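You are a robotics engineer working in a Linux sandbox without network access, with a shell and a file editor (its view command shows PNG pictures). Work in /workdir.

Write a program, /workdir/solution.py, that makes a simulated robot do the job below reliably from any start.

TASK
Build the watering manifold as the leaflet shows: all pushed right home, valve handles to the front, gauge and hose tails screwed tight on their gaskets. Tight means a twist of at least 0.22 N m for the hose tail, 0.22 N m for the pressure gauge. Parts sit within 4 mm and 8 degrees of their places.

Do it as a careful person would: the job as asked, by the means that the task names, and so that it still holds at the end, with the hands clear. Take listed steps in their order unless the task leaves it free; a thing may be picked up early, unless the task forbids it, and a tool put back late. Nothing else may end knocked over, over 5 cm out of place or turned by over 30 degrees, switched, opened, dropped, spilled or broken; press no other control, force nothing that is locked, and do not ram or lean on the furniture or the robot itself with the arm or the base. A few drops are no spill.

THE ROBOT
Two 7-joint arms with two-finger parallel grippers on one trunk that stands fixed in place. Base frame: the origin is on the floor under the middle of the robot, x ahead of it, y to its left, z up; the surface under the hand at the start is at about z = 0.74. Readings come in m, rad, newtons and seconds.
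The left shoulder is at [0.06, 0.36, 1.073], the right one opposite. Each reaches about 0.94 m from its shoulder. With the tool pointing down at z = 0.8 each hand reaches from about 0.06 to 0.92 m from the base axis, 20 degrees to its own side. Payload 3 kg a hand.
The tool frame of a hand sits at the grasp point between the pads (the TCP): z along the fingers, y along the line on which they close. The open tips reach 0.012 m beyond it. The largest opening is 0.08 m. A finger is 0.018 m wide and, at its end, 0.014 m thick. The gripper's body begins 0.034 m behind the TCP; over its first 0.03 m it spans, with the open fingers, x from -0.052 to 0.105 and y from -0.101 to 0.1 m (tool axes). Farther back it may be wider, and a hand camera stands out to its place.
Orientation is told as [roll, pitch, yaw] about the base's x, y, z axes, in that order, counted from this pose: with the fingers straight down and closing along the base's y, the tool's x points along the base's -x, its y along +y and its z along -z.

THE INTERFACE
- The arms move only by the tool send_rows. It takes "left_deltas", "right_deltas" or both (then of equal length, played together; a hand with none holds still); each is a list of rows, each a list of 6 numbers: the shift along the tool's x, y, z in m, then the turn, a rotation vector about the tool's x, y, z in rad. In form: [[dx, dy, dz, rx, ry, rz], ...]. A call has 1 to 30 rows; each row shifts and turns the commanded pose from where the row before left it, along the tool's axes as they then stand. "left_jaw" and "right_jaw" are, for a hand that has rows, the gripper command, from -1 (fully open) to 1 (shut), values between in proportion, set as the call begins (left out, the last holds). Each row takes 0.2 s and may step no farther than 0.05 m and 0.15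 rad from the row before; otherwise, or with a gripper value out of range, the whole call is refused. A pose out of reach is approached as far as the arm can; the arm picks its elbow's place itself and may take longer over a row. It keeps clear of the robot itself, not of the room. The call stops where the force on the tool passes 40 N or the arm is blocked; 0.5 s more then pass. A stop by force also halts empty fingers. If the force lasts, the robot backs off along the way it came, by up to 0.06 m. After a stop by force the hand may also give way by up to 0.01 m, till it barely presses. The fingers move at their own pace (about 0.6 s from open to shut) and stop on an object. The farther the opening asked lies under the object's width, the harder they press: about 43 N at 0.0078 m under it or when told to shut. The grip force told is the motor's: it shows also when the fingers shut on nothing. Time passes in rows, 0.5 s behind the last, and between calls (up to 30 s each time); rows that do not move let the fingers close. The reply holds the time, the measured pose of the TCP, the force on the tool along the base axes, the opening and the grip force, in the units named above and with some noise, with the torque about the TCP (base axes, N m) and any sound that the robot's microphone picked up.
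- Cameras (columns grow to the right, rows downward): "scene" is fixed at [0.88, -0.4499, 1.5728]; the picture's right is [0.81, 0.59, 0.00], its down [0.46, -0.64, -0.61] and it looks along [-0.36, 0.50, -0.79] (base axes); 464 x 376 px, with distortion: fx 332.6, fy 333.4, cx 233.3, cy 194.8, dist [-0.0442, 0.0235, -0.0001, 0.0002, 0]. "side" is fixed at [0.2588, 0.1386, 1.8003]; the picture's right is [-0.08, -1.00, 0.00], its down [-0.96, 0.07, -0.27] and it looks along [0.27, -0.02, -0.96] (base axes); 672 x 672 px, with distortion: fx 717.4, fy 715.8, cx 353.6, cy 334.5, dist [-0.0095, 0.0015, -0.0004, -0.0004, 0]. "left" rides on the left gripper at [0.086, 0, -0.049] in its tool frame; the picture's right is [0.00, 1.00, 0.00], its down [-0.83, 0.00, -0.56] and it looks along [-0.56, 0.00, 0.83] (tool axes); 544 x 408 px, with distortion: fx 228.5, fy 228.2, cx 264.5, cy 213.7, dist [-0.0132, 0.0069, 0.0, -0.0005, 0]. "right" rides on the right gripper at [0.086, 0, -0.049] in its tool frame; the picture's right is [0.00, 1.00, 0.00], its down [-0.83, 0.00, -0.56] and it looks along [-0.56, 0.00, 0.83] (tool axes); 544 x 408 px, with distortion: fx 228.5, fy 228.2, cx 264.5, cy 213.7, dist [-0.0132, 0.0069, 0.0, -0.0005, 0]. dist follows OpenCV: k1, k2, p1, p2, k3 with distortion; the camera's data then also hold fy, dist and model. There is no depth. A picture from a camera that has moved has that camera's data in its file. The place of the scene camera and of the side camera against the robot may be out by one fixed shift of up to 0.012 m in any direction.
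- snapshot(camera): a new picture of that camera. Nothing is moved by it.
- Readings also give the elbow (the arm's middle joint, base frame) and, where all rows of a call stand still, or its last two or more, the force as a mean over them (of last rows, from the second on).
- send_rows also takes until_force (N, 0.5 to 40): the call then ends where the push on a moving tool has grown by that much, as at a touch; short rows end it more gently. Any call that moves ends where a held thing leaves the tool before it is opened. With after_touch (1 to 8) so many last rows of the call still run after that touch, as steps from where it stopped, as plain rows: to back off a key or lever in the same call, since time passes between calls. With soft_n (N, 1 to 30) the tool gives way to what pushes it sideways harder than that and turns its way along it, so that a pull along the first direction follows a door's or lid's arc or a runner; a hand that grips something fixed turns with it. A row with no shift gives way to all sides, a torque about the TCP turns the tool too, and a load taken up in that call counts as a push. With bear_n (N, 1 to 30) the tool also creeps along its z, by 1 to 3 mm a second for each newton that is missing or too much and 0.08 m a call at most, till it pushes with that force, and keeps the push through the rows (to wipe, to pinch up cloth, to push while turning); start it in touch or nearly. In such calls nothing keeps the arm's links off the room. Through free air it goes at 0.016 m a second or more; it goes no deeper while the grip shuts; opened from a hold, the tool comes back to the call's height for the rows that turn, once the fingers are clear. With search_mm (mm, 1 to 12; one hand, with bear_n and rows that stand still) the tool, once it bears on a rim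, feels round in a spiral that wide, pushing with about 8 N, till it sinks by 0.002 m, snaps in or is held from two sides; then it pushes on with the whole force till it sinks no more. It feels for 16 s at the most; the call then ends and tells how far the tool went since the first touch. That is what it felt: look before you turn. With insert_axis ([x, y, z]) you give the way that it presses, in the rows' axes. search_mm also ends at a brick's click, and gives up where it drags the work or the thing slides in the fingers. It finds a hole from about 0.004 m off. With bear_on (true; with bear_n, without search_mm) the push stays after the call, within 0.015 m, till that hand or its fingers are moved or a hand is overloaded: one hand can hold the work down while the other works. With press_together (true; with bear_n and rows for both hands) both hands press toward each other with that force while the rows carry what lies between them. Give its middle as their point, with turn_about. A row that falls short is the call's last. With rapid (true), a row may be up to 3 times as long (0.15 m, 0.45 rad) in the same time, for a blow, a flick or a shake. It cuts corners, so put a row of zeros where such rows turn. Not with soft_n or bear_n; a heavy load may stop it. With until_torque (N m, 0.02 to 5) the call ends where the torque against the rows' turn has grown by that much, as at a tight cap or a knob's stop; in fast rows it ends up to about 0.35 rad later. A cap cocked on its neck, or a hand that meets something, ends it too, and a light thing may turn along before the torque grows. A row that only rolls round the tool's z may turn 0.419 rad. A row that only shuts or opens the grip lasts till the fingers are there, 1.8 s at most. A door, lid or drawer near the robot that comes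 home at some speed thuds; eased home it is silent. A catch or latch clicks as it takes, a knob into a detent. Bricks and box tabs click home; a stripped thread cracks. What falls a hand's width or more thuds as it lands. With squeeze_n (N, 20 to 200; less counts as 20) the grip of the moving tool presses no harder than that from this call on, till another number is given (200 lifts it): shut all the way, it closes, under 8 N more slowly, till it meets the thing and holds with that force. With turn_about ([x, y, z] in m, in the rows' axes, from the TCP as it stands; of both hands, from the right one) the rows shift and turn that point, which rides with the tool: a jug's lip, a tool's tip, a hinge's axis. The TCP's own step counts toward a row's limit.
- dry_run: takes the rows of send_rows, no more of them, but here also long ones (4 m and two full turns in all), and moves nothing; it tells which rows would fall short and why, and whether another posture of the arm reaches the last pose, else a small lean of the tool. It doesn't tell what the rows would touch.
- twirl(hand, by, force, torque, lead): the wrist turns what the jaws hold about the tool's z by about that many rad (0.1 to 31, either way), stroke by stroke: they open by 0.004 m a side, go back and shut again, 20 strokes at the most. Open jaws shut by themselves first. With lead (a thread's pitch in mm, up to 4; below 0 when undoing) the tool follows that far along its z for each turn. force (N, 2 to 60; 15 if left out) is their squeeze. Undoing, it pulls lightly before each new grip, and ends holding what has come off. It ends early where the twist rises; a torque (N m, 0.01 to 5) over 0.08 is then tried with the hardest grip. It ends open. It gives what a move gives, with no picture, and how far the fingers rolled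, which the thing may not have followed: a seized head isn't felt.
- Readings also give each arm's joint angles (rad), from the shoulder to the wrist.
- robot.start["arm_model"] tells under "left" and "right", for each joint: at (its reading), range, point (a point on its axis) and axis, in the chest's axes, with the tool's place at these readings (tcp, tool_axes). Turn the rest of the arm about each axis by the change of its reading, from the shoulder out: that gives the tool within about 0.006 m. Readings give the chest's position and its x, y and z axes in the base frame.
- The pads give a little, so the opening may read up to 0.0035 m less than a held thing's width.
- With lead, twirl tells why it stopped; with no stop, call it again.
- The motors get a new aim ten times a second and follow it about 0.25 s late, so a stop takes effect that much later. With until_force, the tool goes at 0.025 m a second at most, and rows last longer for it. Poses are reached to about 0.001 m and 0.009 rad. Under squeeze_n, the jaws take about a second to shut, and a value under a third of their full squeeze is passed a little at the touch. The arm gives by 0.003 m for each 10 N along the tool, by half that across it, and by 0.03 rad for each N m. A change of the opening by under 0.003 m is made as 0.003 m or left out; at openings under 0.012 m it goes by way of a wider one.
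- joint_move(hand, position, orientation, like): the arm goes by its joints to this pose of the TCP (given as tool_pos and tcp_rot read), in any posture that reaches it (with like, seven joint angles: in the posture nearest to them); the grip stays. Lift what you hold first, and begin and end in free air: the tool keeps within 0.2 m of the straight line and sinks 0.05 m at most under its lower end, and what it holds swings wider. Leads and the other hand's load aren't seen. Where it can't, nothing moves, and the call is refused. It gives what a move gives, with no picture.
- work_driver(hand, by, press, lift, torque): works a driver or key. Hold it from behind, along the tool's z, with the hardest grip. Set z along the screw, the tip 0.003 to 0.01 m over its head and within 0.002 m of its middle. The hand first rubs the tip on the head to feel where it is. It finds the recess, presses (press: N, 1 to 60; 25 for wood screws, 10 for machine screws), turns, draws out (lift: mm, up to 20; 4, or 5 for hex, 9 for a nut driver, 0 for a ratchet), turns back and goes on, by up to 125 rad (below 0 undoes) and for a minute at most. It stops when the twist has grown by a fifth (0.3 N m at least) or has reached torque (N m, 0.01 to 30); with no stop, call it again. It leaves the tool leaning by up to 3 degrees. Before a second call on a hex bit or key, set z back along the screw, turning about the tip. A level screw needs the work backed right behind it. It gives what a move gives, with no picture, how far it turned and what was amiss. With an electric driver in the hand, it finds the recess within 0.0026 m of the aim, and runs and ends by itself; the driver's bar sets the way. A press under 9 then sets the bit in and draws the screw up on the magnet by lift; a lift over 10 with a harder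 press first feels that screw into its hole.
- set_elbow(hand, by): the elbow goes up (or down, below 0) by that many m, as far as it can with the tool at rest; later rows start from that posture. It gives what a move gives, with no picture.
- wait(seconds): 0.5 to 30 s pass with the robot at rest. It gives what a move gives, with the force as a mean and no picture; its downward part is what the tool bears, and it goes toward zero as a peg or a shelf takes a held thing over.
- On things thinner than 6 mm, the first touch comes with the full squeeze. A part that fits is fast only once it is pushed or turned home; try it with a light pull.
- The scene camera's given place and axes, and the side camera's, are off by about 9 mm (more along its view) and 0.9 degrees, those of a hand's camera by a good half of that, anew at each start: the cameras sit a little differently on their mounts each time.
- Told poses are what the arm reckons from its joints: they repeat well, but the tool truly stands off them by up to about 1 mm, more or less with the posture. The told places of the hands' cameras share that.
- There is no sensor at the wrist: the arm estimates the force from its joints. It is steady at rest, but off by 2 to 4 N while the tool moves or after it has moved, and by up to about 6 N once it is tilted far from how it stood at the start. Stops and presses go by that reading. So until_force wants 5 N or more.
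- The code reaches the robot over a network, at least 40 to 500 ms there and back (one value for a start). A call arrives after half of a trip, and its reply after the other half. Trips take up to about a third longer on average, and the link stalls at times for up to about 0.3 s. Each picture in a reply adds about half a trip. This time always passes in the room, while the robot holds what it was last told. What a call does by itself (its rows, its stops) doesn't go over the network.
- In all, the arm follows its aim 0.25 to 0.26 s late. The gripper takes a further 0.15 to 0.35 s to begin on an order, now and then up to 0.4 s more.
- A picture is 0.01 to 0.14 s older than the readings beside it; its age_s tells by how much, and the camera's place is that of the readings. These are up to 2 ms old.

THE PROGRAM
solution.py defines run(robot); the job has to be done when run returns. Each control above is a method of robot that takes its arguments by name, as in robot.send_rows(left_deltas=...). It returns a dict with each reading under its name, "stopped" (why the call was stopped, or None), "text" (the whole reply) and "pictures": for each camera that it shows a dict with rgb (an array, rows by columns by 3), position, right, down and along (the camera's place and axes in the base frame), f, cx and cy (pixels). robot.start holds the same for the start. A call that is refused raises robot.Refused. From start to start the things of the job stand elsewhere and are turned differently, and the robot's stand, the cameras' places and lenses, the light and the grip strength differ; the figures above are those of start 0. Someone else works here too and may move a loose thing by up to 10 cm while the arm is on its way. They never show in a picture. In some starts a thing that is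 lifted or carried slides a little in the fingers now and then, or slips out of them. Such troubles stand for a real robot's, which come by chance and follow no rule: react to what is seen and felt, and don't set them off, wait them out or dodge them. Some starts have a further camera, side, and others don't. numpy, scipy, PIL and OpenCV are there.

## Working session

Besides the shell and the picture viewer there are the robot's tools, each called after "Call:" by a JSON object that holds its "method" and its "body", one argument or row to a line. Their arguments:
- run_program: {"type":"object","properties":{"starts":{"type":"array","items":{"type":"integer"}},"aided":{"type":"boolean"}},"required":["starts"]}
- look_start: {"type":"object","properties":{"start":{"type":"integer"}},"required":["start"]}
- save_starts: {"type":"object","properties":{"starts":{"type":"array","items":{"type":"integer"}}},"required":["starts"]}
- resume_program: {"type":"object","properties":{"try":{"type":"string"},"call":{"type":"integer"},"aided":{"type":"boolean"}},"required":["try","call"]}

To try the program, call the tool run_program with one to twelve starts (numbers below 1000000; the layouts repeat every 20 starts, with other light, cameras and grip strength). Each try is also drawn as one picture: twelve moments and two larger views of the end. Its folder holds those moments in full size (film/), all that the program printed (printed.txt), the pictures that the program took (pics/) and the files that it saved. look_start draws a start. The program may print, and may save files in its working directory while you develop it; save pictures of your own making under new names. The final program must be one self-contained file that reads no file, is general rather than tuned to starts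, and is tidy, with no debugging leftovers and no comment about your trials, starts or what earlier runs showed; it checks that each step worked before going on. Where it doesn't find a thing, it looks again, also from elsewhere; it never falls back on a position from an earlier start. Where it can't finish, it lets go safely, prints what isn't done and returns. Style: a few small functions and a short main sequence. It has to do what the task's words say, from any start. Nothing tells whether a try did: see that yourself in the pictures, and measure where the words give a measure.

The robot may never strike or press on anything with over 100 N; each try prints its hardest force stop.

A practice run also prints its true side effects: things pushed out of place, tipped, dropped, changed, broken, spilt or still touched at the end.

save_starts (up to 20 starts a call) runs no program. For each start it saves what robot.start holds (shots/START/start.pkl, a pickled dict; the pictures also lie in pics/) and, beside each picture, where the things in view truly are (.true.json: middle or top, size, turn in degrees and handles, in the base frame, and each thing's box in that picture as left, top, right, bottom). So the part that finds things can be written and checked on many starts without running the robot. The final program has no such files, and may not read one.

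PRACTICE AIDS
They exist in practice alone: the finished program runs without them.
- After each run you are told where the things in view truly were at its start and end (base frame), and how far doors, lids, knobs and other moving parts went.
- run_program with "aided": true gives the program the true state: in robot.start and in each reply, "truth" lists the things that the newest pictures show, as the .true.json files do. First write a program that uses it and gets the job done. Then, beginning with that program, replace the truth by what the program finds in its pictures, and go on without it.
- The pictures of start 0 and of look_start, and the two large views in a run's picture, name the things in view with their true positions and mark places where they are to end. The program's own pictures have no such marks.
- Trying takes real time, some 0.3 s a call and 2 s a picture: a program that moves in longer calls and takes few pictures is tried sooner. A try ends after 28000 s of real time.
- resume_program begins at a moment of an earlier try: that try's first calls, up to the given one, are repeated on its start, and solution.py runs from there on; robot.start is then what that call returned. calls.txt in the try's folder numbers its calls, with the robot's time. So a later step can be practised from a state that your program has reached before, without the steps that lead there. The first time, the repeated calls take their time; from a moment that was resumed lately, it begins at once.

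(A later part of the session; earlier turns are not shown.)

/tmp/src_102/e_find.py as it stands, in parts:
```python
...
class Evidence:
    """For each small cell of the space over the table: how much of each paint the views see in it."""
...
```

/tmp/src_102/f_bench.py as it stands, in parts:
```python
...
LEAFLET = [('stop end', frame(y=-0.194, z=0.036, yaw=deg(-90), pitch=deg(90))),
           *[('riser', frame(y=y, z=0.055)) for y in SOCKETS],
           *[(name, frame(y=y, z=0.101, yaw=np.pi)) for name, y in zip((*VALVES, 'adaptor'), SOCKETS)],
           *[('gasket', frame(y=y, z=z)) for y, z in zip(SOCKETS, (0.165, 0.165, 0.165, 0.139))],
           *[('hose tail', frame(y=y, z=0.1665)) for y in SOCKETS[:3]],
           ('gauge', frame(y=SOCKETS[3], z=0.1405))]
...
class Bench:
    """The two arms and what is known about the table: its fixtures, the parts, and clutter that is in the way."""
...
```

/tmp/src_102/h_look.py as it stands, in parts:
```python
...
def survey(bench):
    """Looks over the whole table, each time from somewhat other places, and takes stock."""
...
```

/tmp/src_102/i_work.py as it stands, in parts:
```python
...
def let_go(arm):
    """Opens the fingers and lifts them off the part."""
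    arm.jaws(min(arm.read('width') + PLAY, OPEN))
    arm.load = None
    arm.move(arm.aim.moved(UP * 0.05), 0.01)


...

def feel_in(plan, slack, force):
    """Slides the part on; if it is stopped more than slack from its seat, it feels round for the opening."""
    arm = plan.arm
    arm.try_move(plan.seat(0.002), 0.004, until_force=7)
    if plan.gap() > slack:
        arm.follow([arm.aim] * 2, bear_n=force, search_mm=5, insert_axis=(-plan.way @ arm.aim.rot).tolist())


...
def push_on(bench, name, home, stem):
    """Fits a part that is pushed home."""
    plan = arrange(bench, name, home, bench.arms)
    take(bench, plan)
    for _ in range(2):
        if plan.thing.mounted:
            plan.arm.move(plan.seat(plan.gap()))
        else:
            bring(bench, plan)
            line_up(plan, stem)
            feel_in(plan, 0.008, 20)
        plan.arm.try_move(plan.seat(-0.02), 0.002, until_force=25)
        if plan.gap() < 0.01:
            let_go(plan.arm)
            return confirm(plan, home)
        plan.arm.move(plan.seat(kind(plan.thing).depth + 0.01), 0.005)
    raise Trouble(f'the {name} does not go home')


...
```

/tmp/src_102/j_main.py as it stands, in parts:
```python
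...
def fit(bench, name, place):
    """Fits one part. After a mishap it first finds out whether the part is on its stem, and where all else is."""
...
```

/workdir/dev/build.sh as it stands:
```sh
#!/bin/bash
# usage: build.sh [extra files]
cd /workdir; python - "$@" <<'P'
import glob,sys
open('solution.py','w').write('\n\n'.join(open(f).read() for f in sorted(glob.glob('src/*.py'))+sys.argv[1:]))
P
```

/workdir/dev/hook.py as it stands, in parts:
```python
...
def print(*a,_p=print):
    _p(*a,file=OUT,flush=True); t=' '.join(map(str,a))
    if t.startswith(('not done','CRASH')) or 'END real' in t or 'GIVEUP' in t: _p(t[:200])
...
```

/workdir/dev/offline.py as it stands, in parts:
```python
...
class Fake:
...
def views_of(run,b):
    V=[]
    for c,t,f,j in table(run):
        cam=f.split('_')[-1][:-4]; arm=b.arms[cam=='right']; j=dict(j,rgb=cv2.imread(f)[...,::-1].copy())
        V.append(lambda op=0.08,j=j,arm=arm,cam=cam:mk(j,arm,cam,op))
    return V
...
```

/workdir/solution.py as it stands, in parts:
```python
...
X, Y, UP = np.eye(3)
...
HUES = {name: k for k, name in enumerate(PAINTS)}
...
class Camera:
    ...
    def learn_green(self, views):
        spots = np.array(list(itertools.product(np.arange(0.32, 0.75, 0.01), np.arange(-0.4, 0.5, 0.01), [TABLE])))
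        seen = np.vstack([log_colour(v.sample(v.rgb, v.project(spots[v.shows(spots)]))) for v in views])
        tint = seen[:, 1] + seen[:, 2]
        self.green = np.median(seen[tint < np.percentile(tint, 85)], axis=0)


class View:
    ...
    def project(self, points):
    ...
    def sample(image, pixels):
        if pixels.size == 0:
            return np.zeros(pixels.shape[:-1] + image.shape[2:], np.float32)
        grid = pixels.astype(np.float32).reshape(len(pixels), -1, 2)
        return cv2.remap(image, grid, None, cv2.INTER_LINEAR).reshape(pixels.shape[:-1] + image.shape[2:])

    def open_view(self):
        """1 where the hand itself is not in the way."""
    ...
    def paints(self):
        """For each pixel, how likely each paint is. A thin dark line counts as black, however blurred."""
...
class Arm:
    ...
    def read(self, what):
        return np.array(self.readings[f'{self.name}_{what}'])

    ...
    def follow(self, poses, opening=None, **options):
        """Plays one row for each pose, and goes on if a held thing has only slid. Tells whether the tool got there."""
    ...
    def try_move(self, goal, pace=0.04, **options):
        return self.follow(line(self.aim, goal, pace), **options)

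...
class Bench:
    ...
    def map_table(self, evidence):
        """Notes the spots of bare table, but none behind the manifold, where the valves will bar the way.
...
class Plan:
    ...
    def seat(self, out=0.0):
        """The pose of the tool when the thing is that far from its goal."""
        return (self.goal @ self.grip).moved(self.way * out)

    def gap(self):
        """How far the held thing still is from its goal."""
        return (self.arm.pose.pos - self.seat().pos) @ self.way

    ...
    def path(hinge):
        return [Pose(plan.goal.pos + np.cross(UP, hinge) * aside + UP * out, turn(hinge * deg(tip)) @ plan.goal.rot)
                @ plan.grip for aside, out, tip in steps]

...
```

```bash
cd /workdir; python - <<'P'
s=open('src/i_work.py').read()
old='''        if plan.gap() < 0.01:
            let_go(plan.arm)
'''
new='''        if plan.gap() < 0.01:
            if plan.way[2] < 0.5:  # the hand rebounds from a stop, and a level part does not sink home again by itself
                bear_on(plan, 10, bear_n=12)
            let_go(plan.arm)
'''
assert old in s
s=s.replace(old,new,1)
old='''def feel_in(plan, slack, force):
    """Slides the part on; if it is stopped more than slack from its seat, it feels round for the opening."""
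    arm = plan.arm
    arm.try_move(plan.seat(0.002), 0.004, until_force=7)
    if plan.gap() > slack:
        arm.follow([arm.aim] * 2, bear_n=force, search_mm=5, insert_axis=(-plan.way @ arm.aim.rot).tolist())
'''
new='''def bear_on(plan, rows, **options):
    """Presses the held part steadily toward its seat."""
    arm = plan.arm
    arm.follow([arm.aim] * rows, insert_axis=(-plan.way @ arm.aim.rot).tolist(), **options)


def feel_in(plan, slack, force):
    """Slides the part on; if it is stopped more than slack from its seat, it feels round for the opening."""
    plan.arm.try_move(plan.seat(0.002), 0.004, until_force=7)
    if plan.gap() > slack:
        bear_on(plan, 2, bear_n=force, search_mm=5)
'''
assert old in s
s=s.replace(old,new,1).replace('bear_on(','press_in(')
open('src/i_work.py','w').write(s)
P
dev/build.sh; diff /tmp/solution_102.py solution.py; awk 'length>120' solution.py | wc -l; python -c "import solution"; nproc
for d in runs/102_start6?; do ls -l --time-style=full-iso $d/solution.py $d/film.png $d/printed.txt| awk '{print $7,$9}'; ls -lt --time-style=full-iso $d/pics | sed -n '2p;$p' | awk '{print $7,$9}'; done
python - <<'P'
import cv2,glob,numpy as np
I=[]
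for d in sorted(glob.glob('/workdir/runs/093_start6*')+glob.glob('/workdir/runs/096_start6[235]')):
    im=cv2.imread(d+'/film.png')[600:]; cv2.putText(im,d[-11:],(5,20),0,0.6,(0,255,255),2); I.append(im)
cv2.imwrite('/workdir/v/a.png',np.vstack(I))
P
```

```text
1400a1401,1406
> def press_in(plan, rows, **options):
>     """Presses the held part steadily toward its seat."""
>     arm = plan.arm
>     arm.follow([arm.aim] * rows, insert_axis=(-plan.way @ arm.aim.rot).tolist(), **options)
> 
> 
1403,1404c1409
<     arm = plan.arm
<     arm.try_move(plan.seat(0.002), 0.004, until_force=7)
---
>     plan.arm.try_move(plan.seat(0.002), 0.004, until_force=7)
1406c1411
<         arm.follow([arm.aim] * 2, bear_n=force, search_mm=5, insert_axis=(-plan.way @ arm.aim.rot).tolist())
---
>         press_in(plan, 2, bear_n=force, search_mm=5)
1436a1442,1443
>             if plan.way[2] < 0.5:  # the hand rebounds from a stop, and a level part does not sink home again by itself
>                 press_in(plan, 10, bear_n=12)
0
2
00:00:00.000000000 runs/102_start66/film.png
09:35:47.320908194 runs/102_start66/printed.txt
09:25:48.895910331 runs/102_start66/solution.py
00:00:00.000000000 000_left.json
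00:00:00.000000000 943_left.png
00:00:00.000000000 runs/102_start67/film.png
09:25:46.112879452 runs/102_start67/printed.txt
09:25:45.728927532 runs/102_start67/solution.py
00:00:00.000000000 000_left.json
00:00:00.000000000 825_left.png
00:00:00.000000000 runs/102_start68/film.png
09:59:25.380975986 runs/102_start68/printed.txt
09:25:49.137024190 runs/102_start68/solution.py
00:00:00.000000000 000_left.json
00:00:00.000000000 836_left.png
00:00:00.000000000 runs/102_start69/film.png
09:41:29.764924565 runs/102_start69/printed.txt
09:25:49.354337424 runs/102_start69/solution.py
00:00:00.000000000 000_left.json
00:00:00.000000000 805_right.png
```

View /workdir/v/a.png

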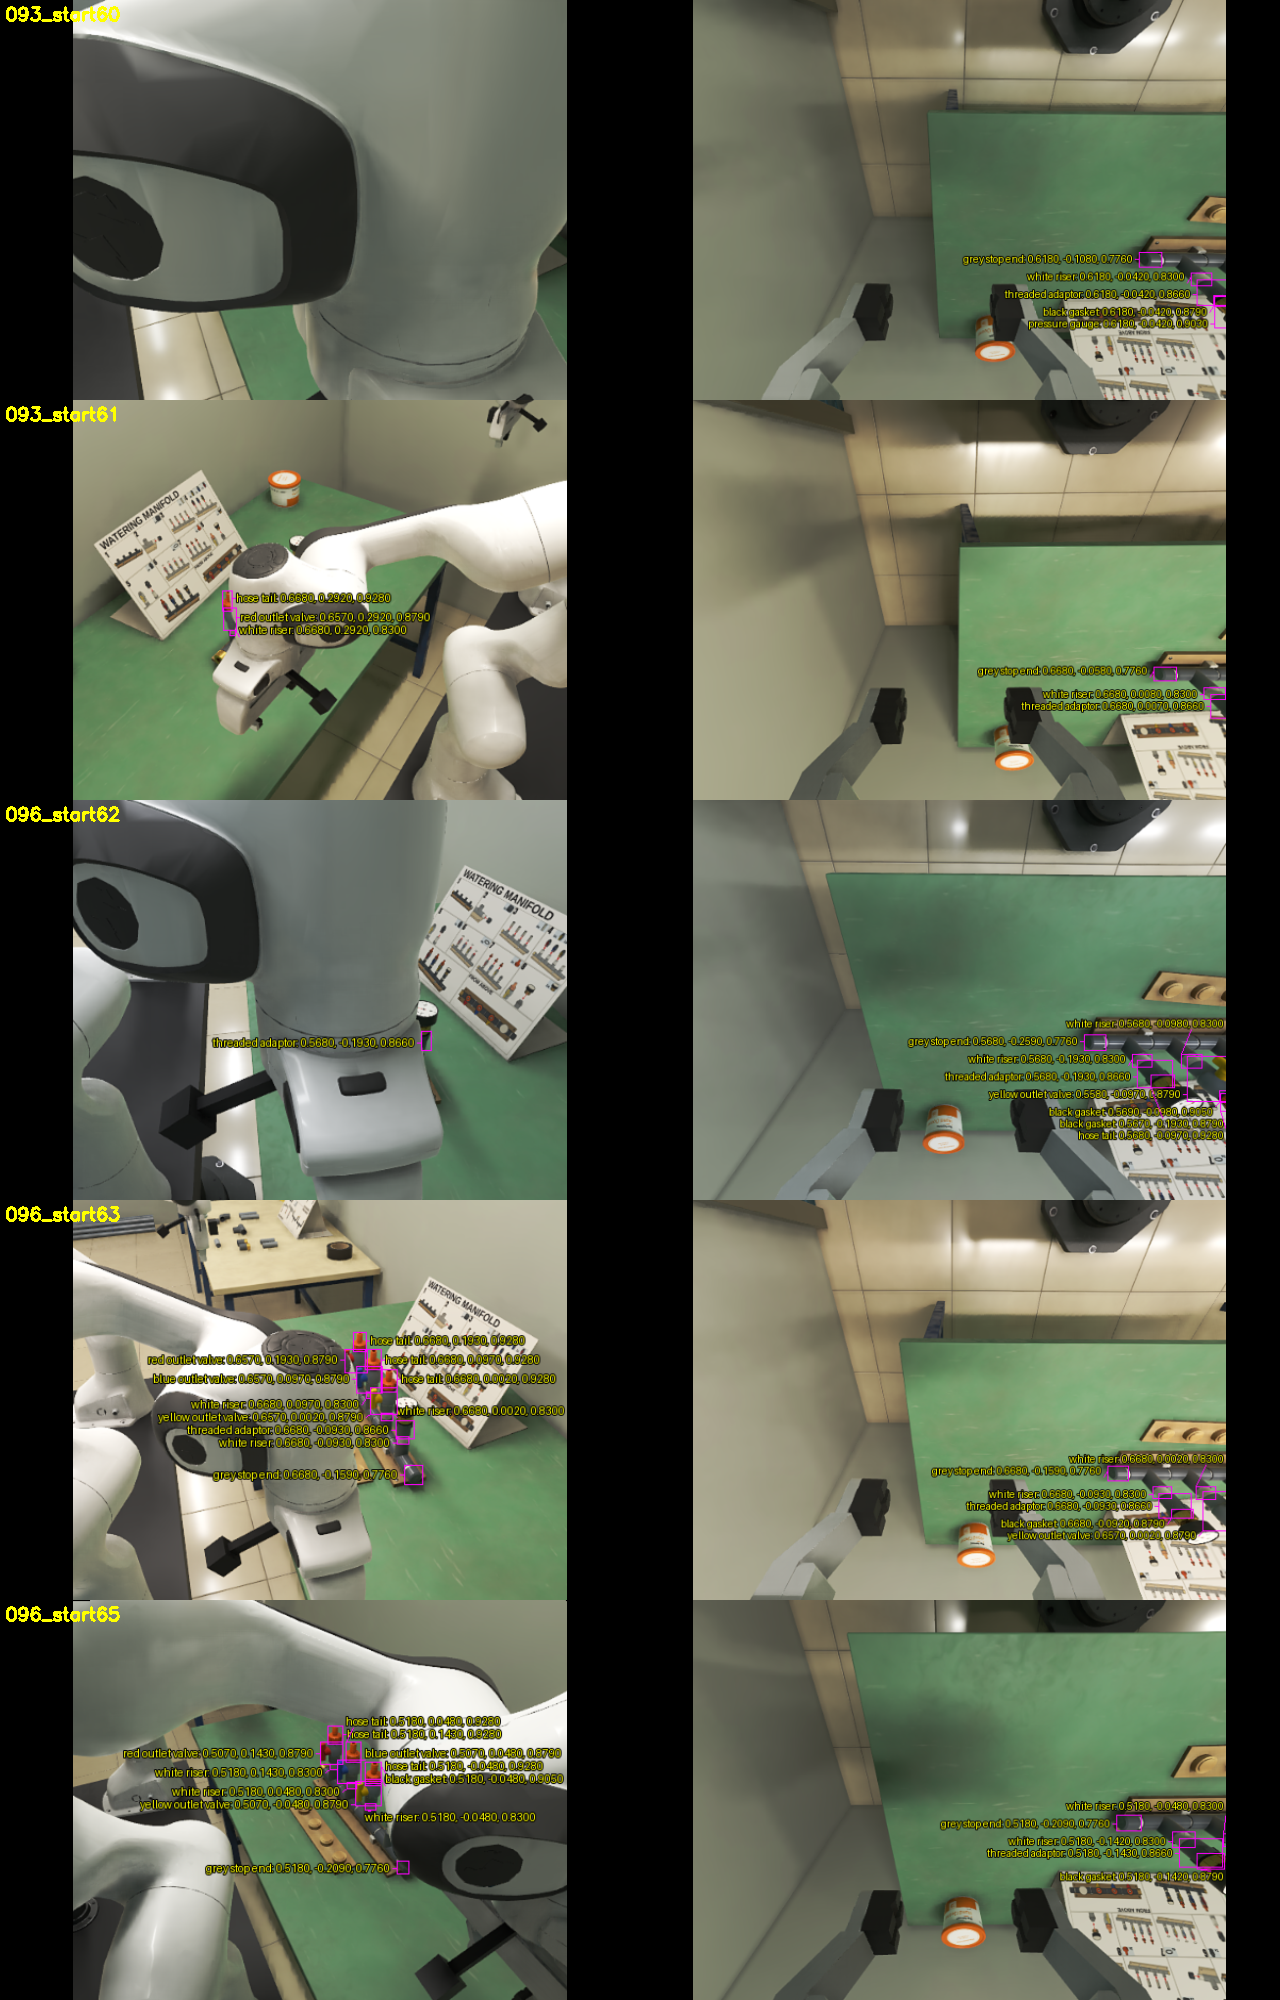

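```bash
cd /workdir; python - <<'P'
import glob,os,collections,time
G=collections.defaultdict(list)
for d in glob.glob('runs/*_start*'): G[os.path.basename(d)[:3]].append(d)
keys=sorted(G)
f=lambda t: time.strftime('%d %H:%M',time.gmtime(t))
for i,k in enumerate(keys):
    if len(G[k])>=3 or (len(G[k])>=1 and int(k)>60 and sum(1 for _ in open(G[k][0]+'/calls.txt'))>700 if os.path.exists(G[k][0]+'/calls.txt') else False):
        st=[f(os.path.getmtime(d+'/solution.py')) for d in sorted(G[k]) if os.path.exists(d+'/solution.py')]
        en=[f(os.path.getmtime(d)) for d in sorted(G[k])]
        n=[sum(1 for _ in open(d+'/calls.txt')) for d in sorted(G[k]) if os.path.exists(d+'/calls.txt')]
        print(k,len(G[k]),st,[e[3:] for e in en],n)
P
```

```text
022 10 ['28 01:54', '28 01:54', '28 01:54', '28 01:54', '28 01:54', '28 01:54', '28 01:54', '28 01:54', '28 01:54', '28 01:54'] ['01:56', '01:55', '01:55', '01:55', '01:55', '01:55', '01:55', '01:55', '01:55', '01:55'] [68, 58, 68, 54, 60, 58, 68, 68, 62, 52]
023 10 ['28 02:06', '28 02:06', '28 02:06', '28 02:06', '28 02:07', '28 02:07', '28 02:07', '28 02:07', '28 02:07', '28 02:07'] ['02:08', '02:08', '02:08', '02:08', '02:09', '02:08', '02:08', '02:09', '02:09', '02:09'] [68, 67, 64, 68, 68, 66, 68, 66, 64, 68]
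024 10 ['28 02:09', '28 02:09', '28 02:09', '28 02:09', '28 02:10', '28 02:09', '28 02:09', '28 02:09', '28 02:10', '28 02:09'] ['02:10', '02:11', '02:11', '02:11', '02:11', '02:11', '02:11', '02:11', '02:11', '02:10'] [68, 68, 68, 68, 66, 66, 68, 68, 68, 64]
040 4 ['28 04:27', '28 04:27', '28 04:27', '28 04:27'] ['04:37', '04:43', '04:36', '04:39'] [446, 837, 324, 531]
041 8 ['28 04:54', '28 04:54', '28 04:54', '28 04:54', '28 04:54', '28 04:54', '28 04:54', '28 04:54'] ['04:54', '05:29', '04:54', '04:54', '05:15', '05:30', '04:54', '05:42'] [913, 431, 924, 738]
042 4 ['28 05:49', '28 05:49', '28 05:49', '28 05:49'] ['06:06', '06:10', '06:12', '06:11'] [902, 935, 946, 901]
043 4 ['28 06:38', '28 06:38', '28 06:38', '28 06:38'] ['07:43', '08:06', '07:43', '08:00'] [1878, 2647, 2115, 2955]
044 3 ['28 08:12', '28 08:12', '28 08:12'] ['08:32', '08:28', '08:33'] [832, 704, 950]
045 3 ['28 08:35', '28 08:35', '28 08:35'] ['08:50', '08:54', '08:49'] [731, 650, 577]
047 4 ['28 09:16', '28 09:16', '28 09:16', '28 09:16'] ['09:50', '09:58', '09:47', '09:33'] [625, 1032, 649, 731]
058 4 ['28 12:02', '28 12:02', '28 12:02', '28 12:02'] ['12:14', '12:34', '12:31', '12:36'] [470, 857, 635, 779]
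061 1 ['28 14:33'] ['14:35'] [738]
062 1 ['28 14:36'] ['14:37'] [769]
063 1 ['28 14:38'] ['14:47'] [1226]
064 4 ['28 14:51', '28 14:51', '28 14:51', '28 14:51'] ['15:12', '15:11', '15:19', '15:19'] [1156, 1211, 682, 738]
066 4 ['28 16:10', '28 16:10', '28 16:10', '28 16:10'] ['16:53', '16:50', '16:51', '16:53'] [647, 653, 686, 627]
067 4 ['28 17:35', '28 17:35', '28 17:35', '28 17:35'] ['18:21', '18:29', '18:37', '18:27'] [630, 802, 895, 811]
068 4 ['28 19:06', '28 19:06', '28 19:06', '28 19:06'] ['19:26', '19:44', '19:31', '19:50'] [522, 1076, 637, 629]
069 4 ['28 21:10', '28 21:10', '28 21:10', '28 21:10'] ['21:58', '21:56', '22:06', '21:58'] [792, 1123, 878, 1081]
070 4 ['28 22:21', '28 22:21', '28 22:21', '28 22:21'] ['23:09', '23:03', '23:09', '23:41'] [761, 1028, 818, 1608]
081 4 ['29 00:43', '29 00:43', '29 00:43', '29 00:43'] ['01:35', '01:29', '01:34', '01:31'] [836, 684, 1104, 698]
083 1 ['29 02:01'] ['02:26'] [739]
084 1 ['29 02:27'] ['02:33'] [779]
085 1 ['29 02:34'] ['02:39'] [817]
086 1 ['29 02:41'] ['03:04'] [810]
087 4 ['29 03:05', '29 03:05', '29 03:05', '29 03:05'] ['04:13', '04:10', '04:14', '04:11'] [712, 1086, 741, 629]
090 4 ['29 04:35', '29 04:35', '29 04:35', '29 04:35'] ['05:36', '05:38', '05:34', '05:39'] [852, 1021, 788, 929]
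091 4 ['29 05:40', '29 05:40', '29 05:40', '29 05:40'] ['06:30', '06:29', '06:21', '06:24'] [908, 865, 713, 761]
093 4 ['29 06:59', '29 06:59', '29 06:59', '29 06:59'] ['07:56', '07:45', '07:52', '07:55'] [874, 701, 926, 975]
096 4 ['29 08:07', '29 08:07', '29 08:07', '29 08:07'] ['08:53', '08:54', '08:55', '08:53'] [764, 773, 843, 782]
102 4 ['29 09:25', '29 09:25', '29 09:25', '29 09:25'] ['10:18', '10:11', '10:13', '10:10'] [881, 764, 775, 746]
```

```bash
cd /workdir; for d in runs/041_*; do echo $d $(ls $d | tr '\n' ' '); tail -n 2 $d/printed.txt | cut -c1-200; done; free -m; df -h /workdir | tail -1; ps aux --sort=-rss | head -5 | cut -c1-160; cp solution.py /tmp/solution_110.py; rm -rf /tmp/src_110; cp -r src /tmp/src_110
```

```text
runs/041_start10 full.txt pics printed.txt solution.py
runs/041_start11 calls.txt film film.png full.txt log.pkl pics printed.txt solution.py state00.pkl state01.pkl state02.pkl state03.pkl state04.pkl state05.pkl state06.pkl state07.pkl state08.pkl state09.pkl state10.pkl state11.pkl state12.pkl
not done: fitting the gasket, and what comes after it
1788 #913 END real 2052
runs/041_start3 full.txt pics printed.txt solution.py
runs/041_start5 full.txt pics printed.txt solution.py
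runs/041_start6 calls.txt film film.png full.txt log.pkl pics printed.txt solution.py state00.pkl state01.pkl state02.pkl state03.pkl state04.pkl state05.pkl
not done: fitting the red valve, and what comes after it
 861 #431 END real 1230
runs/041_start7 calls.txt film film.png full.txt log.pkl pics printed.txt solution.py state00.pkl state01.pkl state02.pkl state03.pkl state04.pkl state05.pkl state06.pkl state07.pkl state08.pkl state09.pkl state10.pkl state11.pkl state12.pkl state13.pkl
not done: fitting the hose tail, and what comes after it
1726 #924 END real 2121
runs/041_start8 full.txt pics printed.txt solution.py
runs/041_start9 calls.txt film film.png full.txt log.pkl pics printed.txt solution.py state00.pkl state01.pkl state02.pkl state03.pkl state04.pkl state05.pkl state06.pkl state07.pkl state08.pkl state09.pkl state10.pkl state11.pkl state12.pkl state13.pkl state14.pkl state15.pkl state16.pkl
fitting the gasket: the gasket is not on the spigot
1969 #738 END real 2852
               total        used        free      shared  buff/cache   available
Mem:            3984         384        3468          13         385        3600
Swap:              0           0           0
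/dev/vda        252G   11G   71G  13% /
USER       PID %CPU %MEM    VSZ   RSS TTY      STAT START   TIME COMMAND
root         1  0.4  0.3  67376 15164 ?        S<Ll Dec28   9:12 /process_api --firecracker-init --addr 0.0.0.0:2024 --max-ws-buffer-size 32768 --block-local-co
agent     4590  0.0  0.1   7112  4216 ?        R    10:32   0:00 ps aux --sort=-rss
agent      445  0.0  0.0   6000  3488 ?        Ss   Dec28   0:01 bash /dev/fd/3
```

```bash
cd /workdir; cat > /tmp/exp6.py <<'P'
def run(robot):
    import resource
    print('import', resource.getrusage(resource.RUSAGE_SELF).ru_maxrss // 1024)
    bench = Bench(robot)
    survey(bench)
    print('survey', resource.getrusage(resource.RUSAGE_SELF).ru_maxrss // 1024)
    fit(bench, *LEAFLET[0])
    print('cap', resource.getrusage(resource.RUSAGE_SELF).ru_maxrss // 1024)
P
dev/build.sh /tmp/exp6.py
```

```text
(no output)
```

Call:
{"method": "run_program", "body": {
  "starts": [68],
  "aided": true
}}

```text
start 68: the program ran to its end; ended at 184 s after 85 calls; force stops 0; side effects: none; picture: runs/110_start68/film.png
truly, at the start (base frame, m): white riser middle [0.395, 0.488, 0.775], turned 111.0 degrees; red outlet valve middle [0.581, 0.393, 0.778], turned -91.0 degrees; black gasket middle [0.394, 0.26, 0.761], turned -86.0 degrees; white riser middle [0.27, 0.3, 0.775], turned 148.0 degrees; blue outlet valve middle [0.576, 0.477, 0.778], turned -126.0 degrees; black gasket middle [0.399, 0.196, 0.761], turned -86.0 degrees; white riser middle [0.583, 0.053, 0.775], turned 68.0 degrees; yellow outlet valve middle [0.385, 0.386, 0.778], turned -112.0 degrees; black gasket middle [0.404, 0.131, 0.761], turned -86.0 degrees; white riser middle [0.615, 0.206, 0.775], turned 164.0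 degrees; threaded adaptor middle [0.426, -0.014, 0.765], turned -126.0 degrees; black gasket middle [0.409, 0.066, 0.761], turned -86.0 degrees; grey stop end middle [0.36, -0.141, 0.754], turned -18.0 degrees; hose tail middle [0.27, 0.156, 0.761], turned -77.0 degrees; hose tail middle [0.322, 0.045, 0.754], turned 81.0 degrees; hose tail middle [0.298, -0.043, 0.754], turned -73.0 degrees
truly, at the end (base frame, m): white riser middle [0.395, 0.488, 0.775], turned 111.0 degrees; red outlet valve middle [0.581, 0.393, 0.778], turned -91.0 degrees; black gasket middle [0.394, 0.26, 0.761], turned -86.0 degrees; white riser middle [0.27, 0.3, 0.775], turned 148.0 degrees; blue outlet valve middle [0.576, 0.477, 0.778], turned -126.0 degrees; black gasket middle [0.399, 0.196, 0.761], turned -86.0 degrees; white riser middle [0.583, 0.053, 0.775], turned 68.0 degrees; yellow outlet valve middle [0.385, 0.386, 0.778], turned -112.0 degrees; black gasket middle [0.404, 0.131, 0.761], turned -86.0 degrees; white riser middle [0.615, 0.206, 0.775], turned 164.0 degrees; threaded adaptor middle [0.426, -0.014, 0.765], turned -126.0 degrees; black gasket middle [0.409, 0.066, 0.761], turned -86.0 degrees; grey stop end middle [0.518, -0.058, 0.776], turned -105.0 degrees; hose tail middle [0.27, 0.156, 0.761], turned -77.0 degrees; hose tail middle [0.322, 0.045, 0.754], turned 81.0 degrees; hose tail middle [0.298, -0.043, 0.754], turned -73.0 degrees
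import 151
survey 869
cap 869
```

```bash
cd /workdir; dev/build.sh; cmp solution.py /tmp/solution_110.py && echo real
```

```text
real
```

```bash
cd /workdir; grep -n "class Evidence" -A75 src/e_find.py; grep -n "class View" -A40 src/c_view.py; cat dev/offline.py | head -30
```

```text
24:class Evidence:
25-    """For each small cell of the space over the table: how much of each paint the views see in it."""
26-    CELL, LOW, COUNT, RIM = 0.004, np.array([0.16, -0.68, TABLE + 0.002]), (200, 365, 21), 70
27-
28-    def __init__(self, views):
29-        self.doubt = 0.0  # for each spot: what is taken off the score of anything that seems to be there
30-        self.ground = self.LOW + np.moveaxis(np.indices((*self.COUNT[:2], 1)), 0, -1)[:, :, 0] * self.CELL
31-        layers = []
32-        for level in range(self.COUNT[2]):
33-            points, seen, count = self.ground + UP * level * self.CELL, 0, 0.3
34-            for view in views:
35-                pixels = view.project(points)
36-                shown = view.sample(view.open_view(), pixels)[..., None]
37-                seen, count = seen + shown * view.sample(view.paints(), pixels), count + shown
38-            layers.append(np.moveaxis(seen / count, -1, 0))
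39-        self.paint = np.pad(np.stack(layers, 1), [(0, 0), (0, 0), (self.RIM,) * 2, (self.RIM,) * 2])
40-        self.paint[HUES['table']] = np.minimum(self.paint[HUES['table']] / 0.3, 1)  # a few views prove a cell empty
41-        self.empty = self.paint[HUES['table'], :, self.RIM:-self.RIM, self.RIM:-self.RIM] > 0.5
42-        _, patches = cv2.connectedComponents(self.empty[0].astype(np.uint8))
43-        self.bare = patches == np.bincount(patches[self.empty[0]], minlength=1).argmax()
44-
45-    def near(self, points, distance):
46-        """The spots that have one of those points over them, give or take that distance."""
47-        return cKDTree(points[:, :2]).query(self.ground[..., :2], distance_upper_bound=distance)[0] < distance
48-
49-    def mean(self, points, colours):
50-        """The mean of those paints at those points, for each shift of the points over the table."""
51-        cells = np.round((points - UP * self.LOW[2]) / self.CELL).astype(int) + [self.RIM, self.RIM, 0]
52-        kept = (points[:, 2] > TABLE) & (cells[:, 2] < self.COUNT[2])
53-        return sum(self.paint[colour, z, x:x + self.COUNT[0], y:y + self.COUNT[1]]
54-                   for (x, y, z), colour in zip(cells[kept], colours[kept])) / kept.sum()
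55-
56-    def scores(self, shape, pose):
57-        own, beside = [self.mean(pose @ points, shape.colours(points)) for points in (shape.inside, shape.around)]
58-        hollow, free = [self.mean(pose @ points, np.full(len(points), HUES['table']))
59-                        for points in (shape.inside, shape.around)]
60-        solid = shape is not SHAPES['gasket']
61-        return own - 0.4 * beside + 0.5 * solid * (free - hollow) - self.doubt
62-
63-    def candidates(self, name, poses, others):
64-        """Likely places for such a thing that are clear of the others, with their scores, the best first."""
65-        close, peaks, tried = distance_transform_edt(~self.bare) * self.CELL < 0.06, [], []
66-        for pose in poses:
67-            scores = close * (self.scores(SHAPES[name], pose) - 0.1 * (pose.axis[2] < 0.9))
68-            tops = (scores > 0.2) & (scores == cv2.dilate(scores, np.ones((7, 7))))
69-            peaks += [(score, spot, pose) for score, spot in zip(scores[tops], self.ground[tops] * [1, 1, 0])]
70-        for score, spot, pose in sorted(peaks, key=lambda peak: -peak[0]):
71-            if not any(np.abs(spot - other).max() < 0.014 and pose.axis @ axis > 0.85 for other, axis in tried):
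72-                tried.append((spot, pose.axis))
73-                thing = Thing(name, pose.moved(spot))
74-                if not any(overlap(thing, other) for other in others):
75-                    yield score, thing
76-            if len(tried) == 200:
77-                return
78-
79-
80-def overlap(thing, other):
81-    """Whether the thing takes the other's space. A gasket is so thin that much of it is close to what it lies on."""
82-    shared = np.mean(other.shape.distance(other.pose.inverse() @ thing.pose @ thing.shape.inside) < 0.001)
83-    return shared > (0.45 if thing.name == 'gasket' else 0.08)
84-
85-
86-def likeness(thing, views):
87-    """The share of a thing's place that has the thing's colours in the views."""
88-    points, shares = thing.pose @ thing.shape.inside, []
89-    for view in views:
90-        paints = view.sample(view.paints(), view.project(points))
91-        shares += list(paints[np.arange(len(points)), thing.shape.colours(thing.shape.inside)][view.shows(points)])
92-    return np.mean(shares) if shares else 0.0
93-
94-
95-def contrasts(face, views):
96-    """For each view that shows a round face: how bright its rim is against its middle."""
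97-    circle, ratios = np.array([turn(UP * angle) @ X for angle in deg(np.arange(0, 360, 15))]), []
98-    for view in views:
99-        if view.shows(face @ (circle * 0.02)).all() and unit(view.pose.pos - face.pos) @ face.axis > 0.4:
39:class View:
40-    """A picture from a hand camera."""
41-
42-    def __init__(self, picture, camera, tool, opening):
43-        self.picture, self.camera = picture, camera
44-        u, _, vt = np.linalg.svd(np.stack([picture['right'], picture['down'], picture['along']], 1))
45-        self.told = Pose(np.array(picture['position']), u @ vt)
46-        self.rgb = cv2.GaussianBlur(picture['rgb'].astype(np.float32), (0, 0), 0.8)
47-        self.tones = self.rgb @ np.float32([[0.33, -1.2, 0.8], [0.34, 2.4, 0.0], [0.33, -1.2, -0.8]])
48-        self.tool, self.opening, self.cached = tool, opening, {}
49-
50-    @property
51-    def pose(self):
52-        return self.told @ Pose(self.camera.mount[3:], turn(self.camera.mount[:3]))
53-
54-    def project(self, points):
55-        p, lens = self.pose.inverse() @ points, self.picture
56-        x, y = [np.clip(p[..., k] / np.maximum(p[..., 2], 1e-3), -3, 3) for k in (0, 1)]
57-        k1, k2, p1, p2, k3 = lens['dist']
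58-        r = x * x + y * y
59-        gain = 1 + np.minimum(r, 3) * (k1 + np.minimum(r, 3) * k2)
60-        return np.stack([lens['f'] * (x * gain + 2 * p1 * x * y + p2 * (r + 2 * x * x)) + lens['cx'],
61-                         lens['fy'] * (y * gain + p1 * (r + 2 * y * y) + 2 * p2 * x * y) + lens['cy']], -1)
62-
63-    @staticmethod
64-    def sample(image, pixels):
65-        if pixels.size == 0:
66-            return np.zeros(pixels.shape[:-1] + image.shape[2:], np.float32)
67-        grid = pixels.astype(np.float32).reshape(len(pixels), -1, 2)
68-        return cv2.remap(image, grid, None, cv2.INTER_LINEAR).reshape(pixels.shape[:-1] + image.shape[2:])
69-
70-    def open_view(self):
71-        """1 where the hand itself is not in the way."""
72-        key = ('open', *self.camera.mount)
73-        if key not in self.cached:
74-            mask = np.ones(self.rgb.shape[:2], np.float32)
75-            for box in hand_boxes(self.opening)[:5]:
76-                pixels = self.project(self.tool @ corners([box]))
77-                cv2.fillConvexPoly(mask, cv2.convexHull(np.round(pixels).astype(np.int32)), 0)
78-            size = 7 if self.camera.mount.any() else 31
79-            self.cached[key] = cv2.erode(mask, np.ones((size, size)), borderValue=0)
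exec(open('/workdir/dev/lib.py').read())
from pics import table
import os
class Fake:
    def __init__(s): s.start=pickle.load(open(sorted(glob.glob('/workdir/shots/*/start.pkl'))[0],'rb'))
def views_of(run,b):
    V=[]
    for c,t,f,j in table(run):
        cam=f.split('_')[-1][:-4]; arm=b.arms[cam=='right']; j=dict(j,rgb=cv2.imread(f)[...,::-1].copy())
        V.append(lambda op=0.08,j=j,arm=arm,cam=cam:mk(j,arm,cam,op))
    return V
def mk(j,arm,cam,op):
    v=View(j,arm.camera,None,op); v.tool=v.told@CAMT.inverse(); v.cam=cam; return v
def setup(run):
    b=Bench(Fake()); V=views_of(run,b); f=f'/workdir/runs/{run}/cal.pkl'
    if os.path.exists(f):
        d=pickle.load(open(f,'rb')); b.fixtures=[Thing(n,Pose(p,r)) for n,p,r in d['fix']]
        for a,(m,g) in zip(b.arms,d['cams']): a.camera.mount,a.camera.green=m,g
        return b,V
    S=[v() for v in V[:20]]
    for a in b.arms: a.camera.learn_green([v for v in S[:10] if v.cam==a.name])
    b.find_fixtures(Evidence(S[:10]))
    for a in reversed(b.arms): print('cal',calibrate(a,[v for v in S[10:] if v.cam==a.name],b.fixtures))
    pickle.dump(dict(fix=[(t.name,t.pose.pos,t.pose.rot) for t in b.fixtures],cams=[(a.camera.mount,a.camera.green) for a in b.arms]),open(f,'wb'))
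    return b,V
def surveys(run):
    T=table(run); hi=[k for k,(c,t,f,j) in enumerate(T) if 1.11<j['position'][2]<1.13]; out=[]
    for k in hi:
        if out and k==out[-1][-1]+1 and len(out[-1])<10: out[-1].append(k)
        else: out.append([k])
```

```bash
cd /workdir; grep -n "Evidence(" -B14 -A12 src/h_look.py | sed -n 1,80p
```

```text
62-    return tool.moved(point - tool @ (CAMERA_AT + distance * CAMERA_ALONG))
63-
64-
65-def learn_camera(bench, arm):
66-    """Looks at the manifold and the strip from several sides to learn how the camera sits. Returns the views."""
67-    middle, views = bench.fixtures[1].pose.pos + [0.04, 0, 0.02], []
68-    for further in (0, 0.03, 0.06):
69-        views += look_from(bench, arm, [
70-            [aimed(middle + Y * aside * arm.side, yaw * less * arm.side, pitch, 0.21 + further)
71-             for aside in (0, 0.05, 0.1, 0.15) for less in (1, 0.8)]
72-            for yaw, pitch in ((1, 0), (0, 0), (0, 0.6), (-1.3, 0.15), (-2.6, 0.3))])
73-        if calibrate(arm, views, bench.fixtures) > 0.55:
74-            return views
75-        arm.camera.mount = np.zeros(6)
76:        bench.find_fixtures(Evidence(views))
77-    raise Trouble(f'the {arm.name} camera does not show the manifold as it should be')
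78-
79-
80-def survey(bench):
81-    """Looks over the whole table, each time from somewhat other places, and takes stock."""
82-    views, shift = [], 0.45 * np.sin(2.4 * bench.surveys)
83-    bench.surveys += 1
84-    for arm in bench.arms:
85-        own = look_from(bench, arm, [[hand([x, y * arm.side, 1.04], (yaw + more) * arm.side, pitch)
86-                                      for more in (shift, 0)] for x, y, yaw, pitch in OUTLOOKS])
87-        arm.camera.learn_green(own)
88-        views += own
89:    evidence = Evidence(views)
90-    if bench.calibrated:
91-        bench.find_fixtures(evidence, known=bench.fixtures[:1])
92-        refine(bench.fixtures[1], views, FAR)
93-    else:
94-        bench.find_fixtures(evidence)
95-        bench.map_table(evidence)
96-        for arm in reversed(bench.arms):
97-            views += learn_camera(bench, arm)
98:        evidence, bench.calibrated = Evidence(views), True
99-    bench.find_parts(evidence, views)
100-    bench.map_table(evidence)
101-
102-
103-def check_unmoved(bench, view):
104-    """Makes sure that the view shows no bare table where a loose part is thought to be."""
105-    for part in bench.loose():
106-        points = part.pose @ part.shape.inside
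107-        points = points[view.shows(points) & (np.linalg.norm(points - view.pose.pos, axis=1) < 0.3)]
108-        if len(points) > 40 and view.sample(view.paints(), view.project(points))[:, HUES['table']].mean() > 0.5:
109-            raise Trouble(f'the {part.name} is not where it was')
110-
```

```bash
cd /workdir; python - <<'P'
s=open('src/e_find.py').read()
old=s[s.index("        layers = []\n"):s.index("        self.paint[HUES['table']] = np.minimum")]
new='''        self.paint = np.zeros((len(HUES), self.COUNT[2], *np.add(self.COUNT[:2], 2 * self.RIM)), np.float32)
        inner = self.paint[..., self.RIM:-self.RIM, self.RIM:-self.RIM]
        for level in range(self.COUNT[2]):
            points, seen, count = self.ground + UP * level * self.CELL, 0, 0.3
            for view in views:
                pixels = view.project(points)
                shown = view.sample(view.open_view(), pixels)[..., None]
                seen, count = seen + shown * view.sample(view.paints(), pixels), count + shown
            inner[:, level] = np.moveaxis(seen / count, -1, 0)
'''
s=s.replace(old,new,1)
s=s.replace("""        self.paint[HUES['table']] = np.minimum(self.paint[HUES['table']] / 0.3, 1)  # a few views prove a cell empty
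        self.empty = self.paint[HUES['table'], :, self.RIM:-self.RIM, self.RIM:-self.RIM] > 0.5
""","""        inner[HUES['table']] = np.minimum(inner[HUES['table']] / 0.3, 1)  # a few views prove a cell empty
        self.empty = inner[HUES['table']] > 0.5
""",1)
open('src/e_find.py','w').write(s)
s=open('src/h_look.py').read()
s=s.replace("""        bench.map_table(evidence)
        for arm in reversed""","""        bench.map_table(evidence)
        del evidence  # it takes much memory
        for arm in reversed""",1)
open('src/h_look.py','w').write(s)
P
dev/build.sh; diff /tmp/solution_110.py solution.py; cat > /tmp/mem.py <<'P'
import resource,sys
exec(open('/workdir/dev/offline.py').read())
b=Bench(Fake()); V=[v() for v in views_of('102_start68',b)[:20]]
for a in b.arms: a.camera.learn_green([v for v in V[:10] if v.cam==a.name])
m=lambda:resource.getrusage(resource.RUSAGE_SELF).ru_maxrss//1024
e=Evidence(V); print(m(), e.paint.dtype, e.paint.shape)
o={}; exec(open('/tmp/solution_110.py').read(),o); f=o['Evidence'](V); print(m(), f.paint.dtype, np.abs(f.paint-e.paint).max(), (f.empty!=e.empty).sum(), (f.bare!=e.bare).sum())
P
PYTHONPATH=$PYTHONPATH:dev timeout 100 python /tmp/mem.py; cp solution.py /tmp/solution_111.py
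```

```text
597c597,598
<         layers = []
---
>         self.paint = np.zeros((len(HUES), self.COUNT[2], *np.add(self.COUNT[:2], 2 * self.RIM)), np.float32)
>         inner = self.paint[..., self.RIM:-self.RIM, self.RIM:-self.RIM]
604,607c605,607
<             layers.append(np.moveaxis(seen / count, -1, 0))
<         self.paint = np.pad(np.stack(layers, 1), [(0, 0), (0, 0), (self.RIM,) * 2, (self.RIM,) * 2])
<         self.paint[HUES['table']] = np.minimum(self.paint[HUES['table']] / 0.3, 1)  # a few views prove a cell empty
<         self.empty = self.paint[HUES['table'], :, self.RIM:-self.RIM, self.RIM:-self.RIM] > 0.5
---
>             inner[:, level] = np.moveaxis(seen / count, -1, 0)
>         inner[HUES['table']] = np.minimum(inner[HUES['table']] / 0.3, 1)  # a few views prove a cell empty
>         self.empty = inner[HUES['table']] > 0.5
1170a1171
>         del evidence  # it takes much memory
599 float32 (9, 21, 340, 505)
798 float32 0.0 0 0
```

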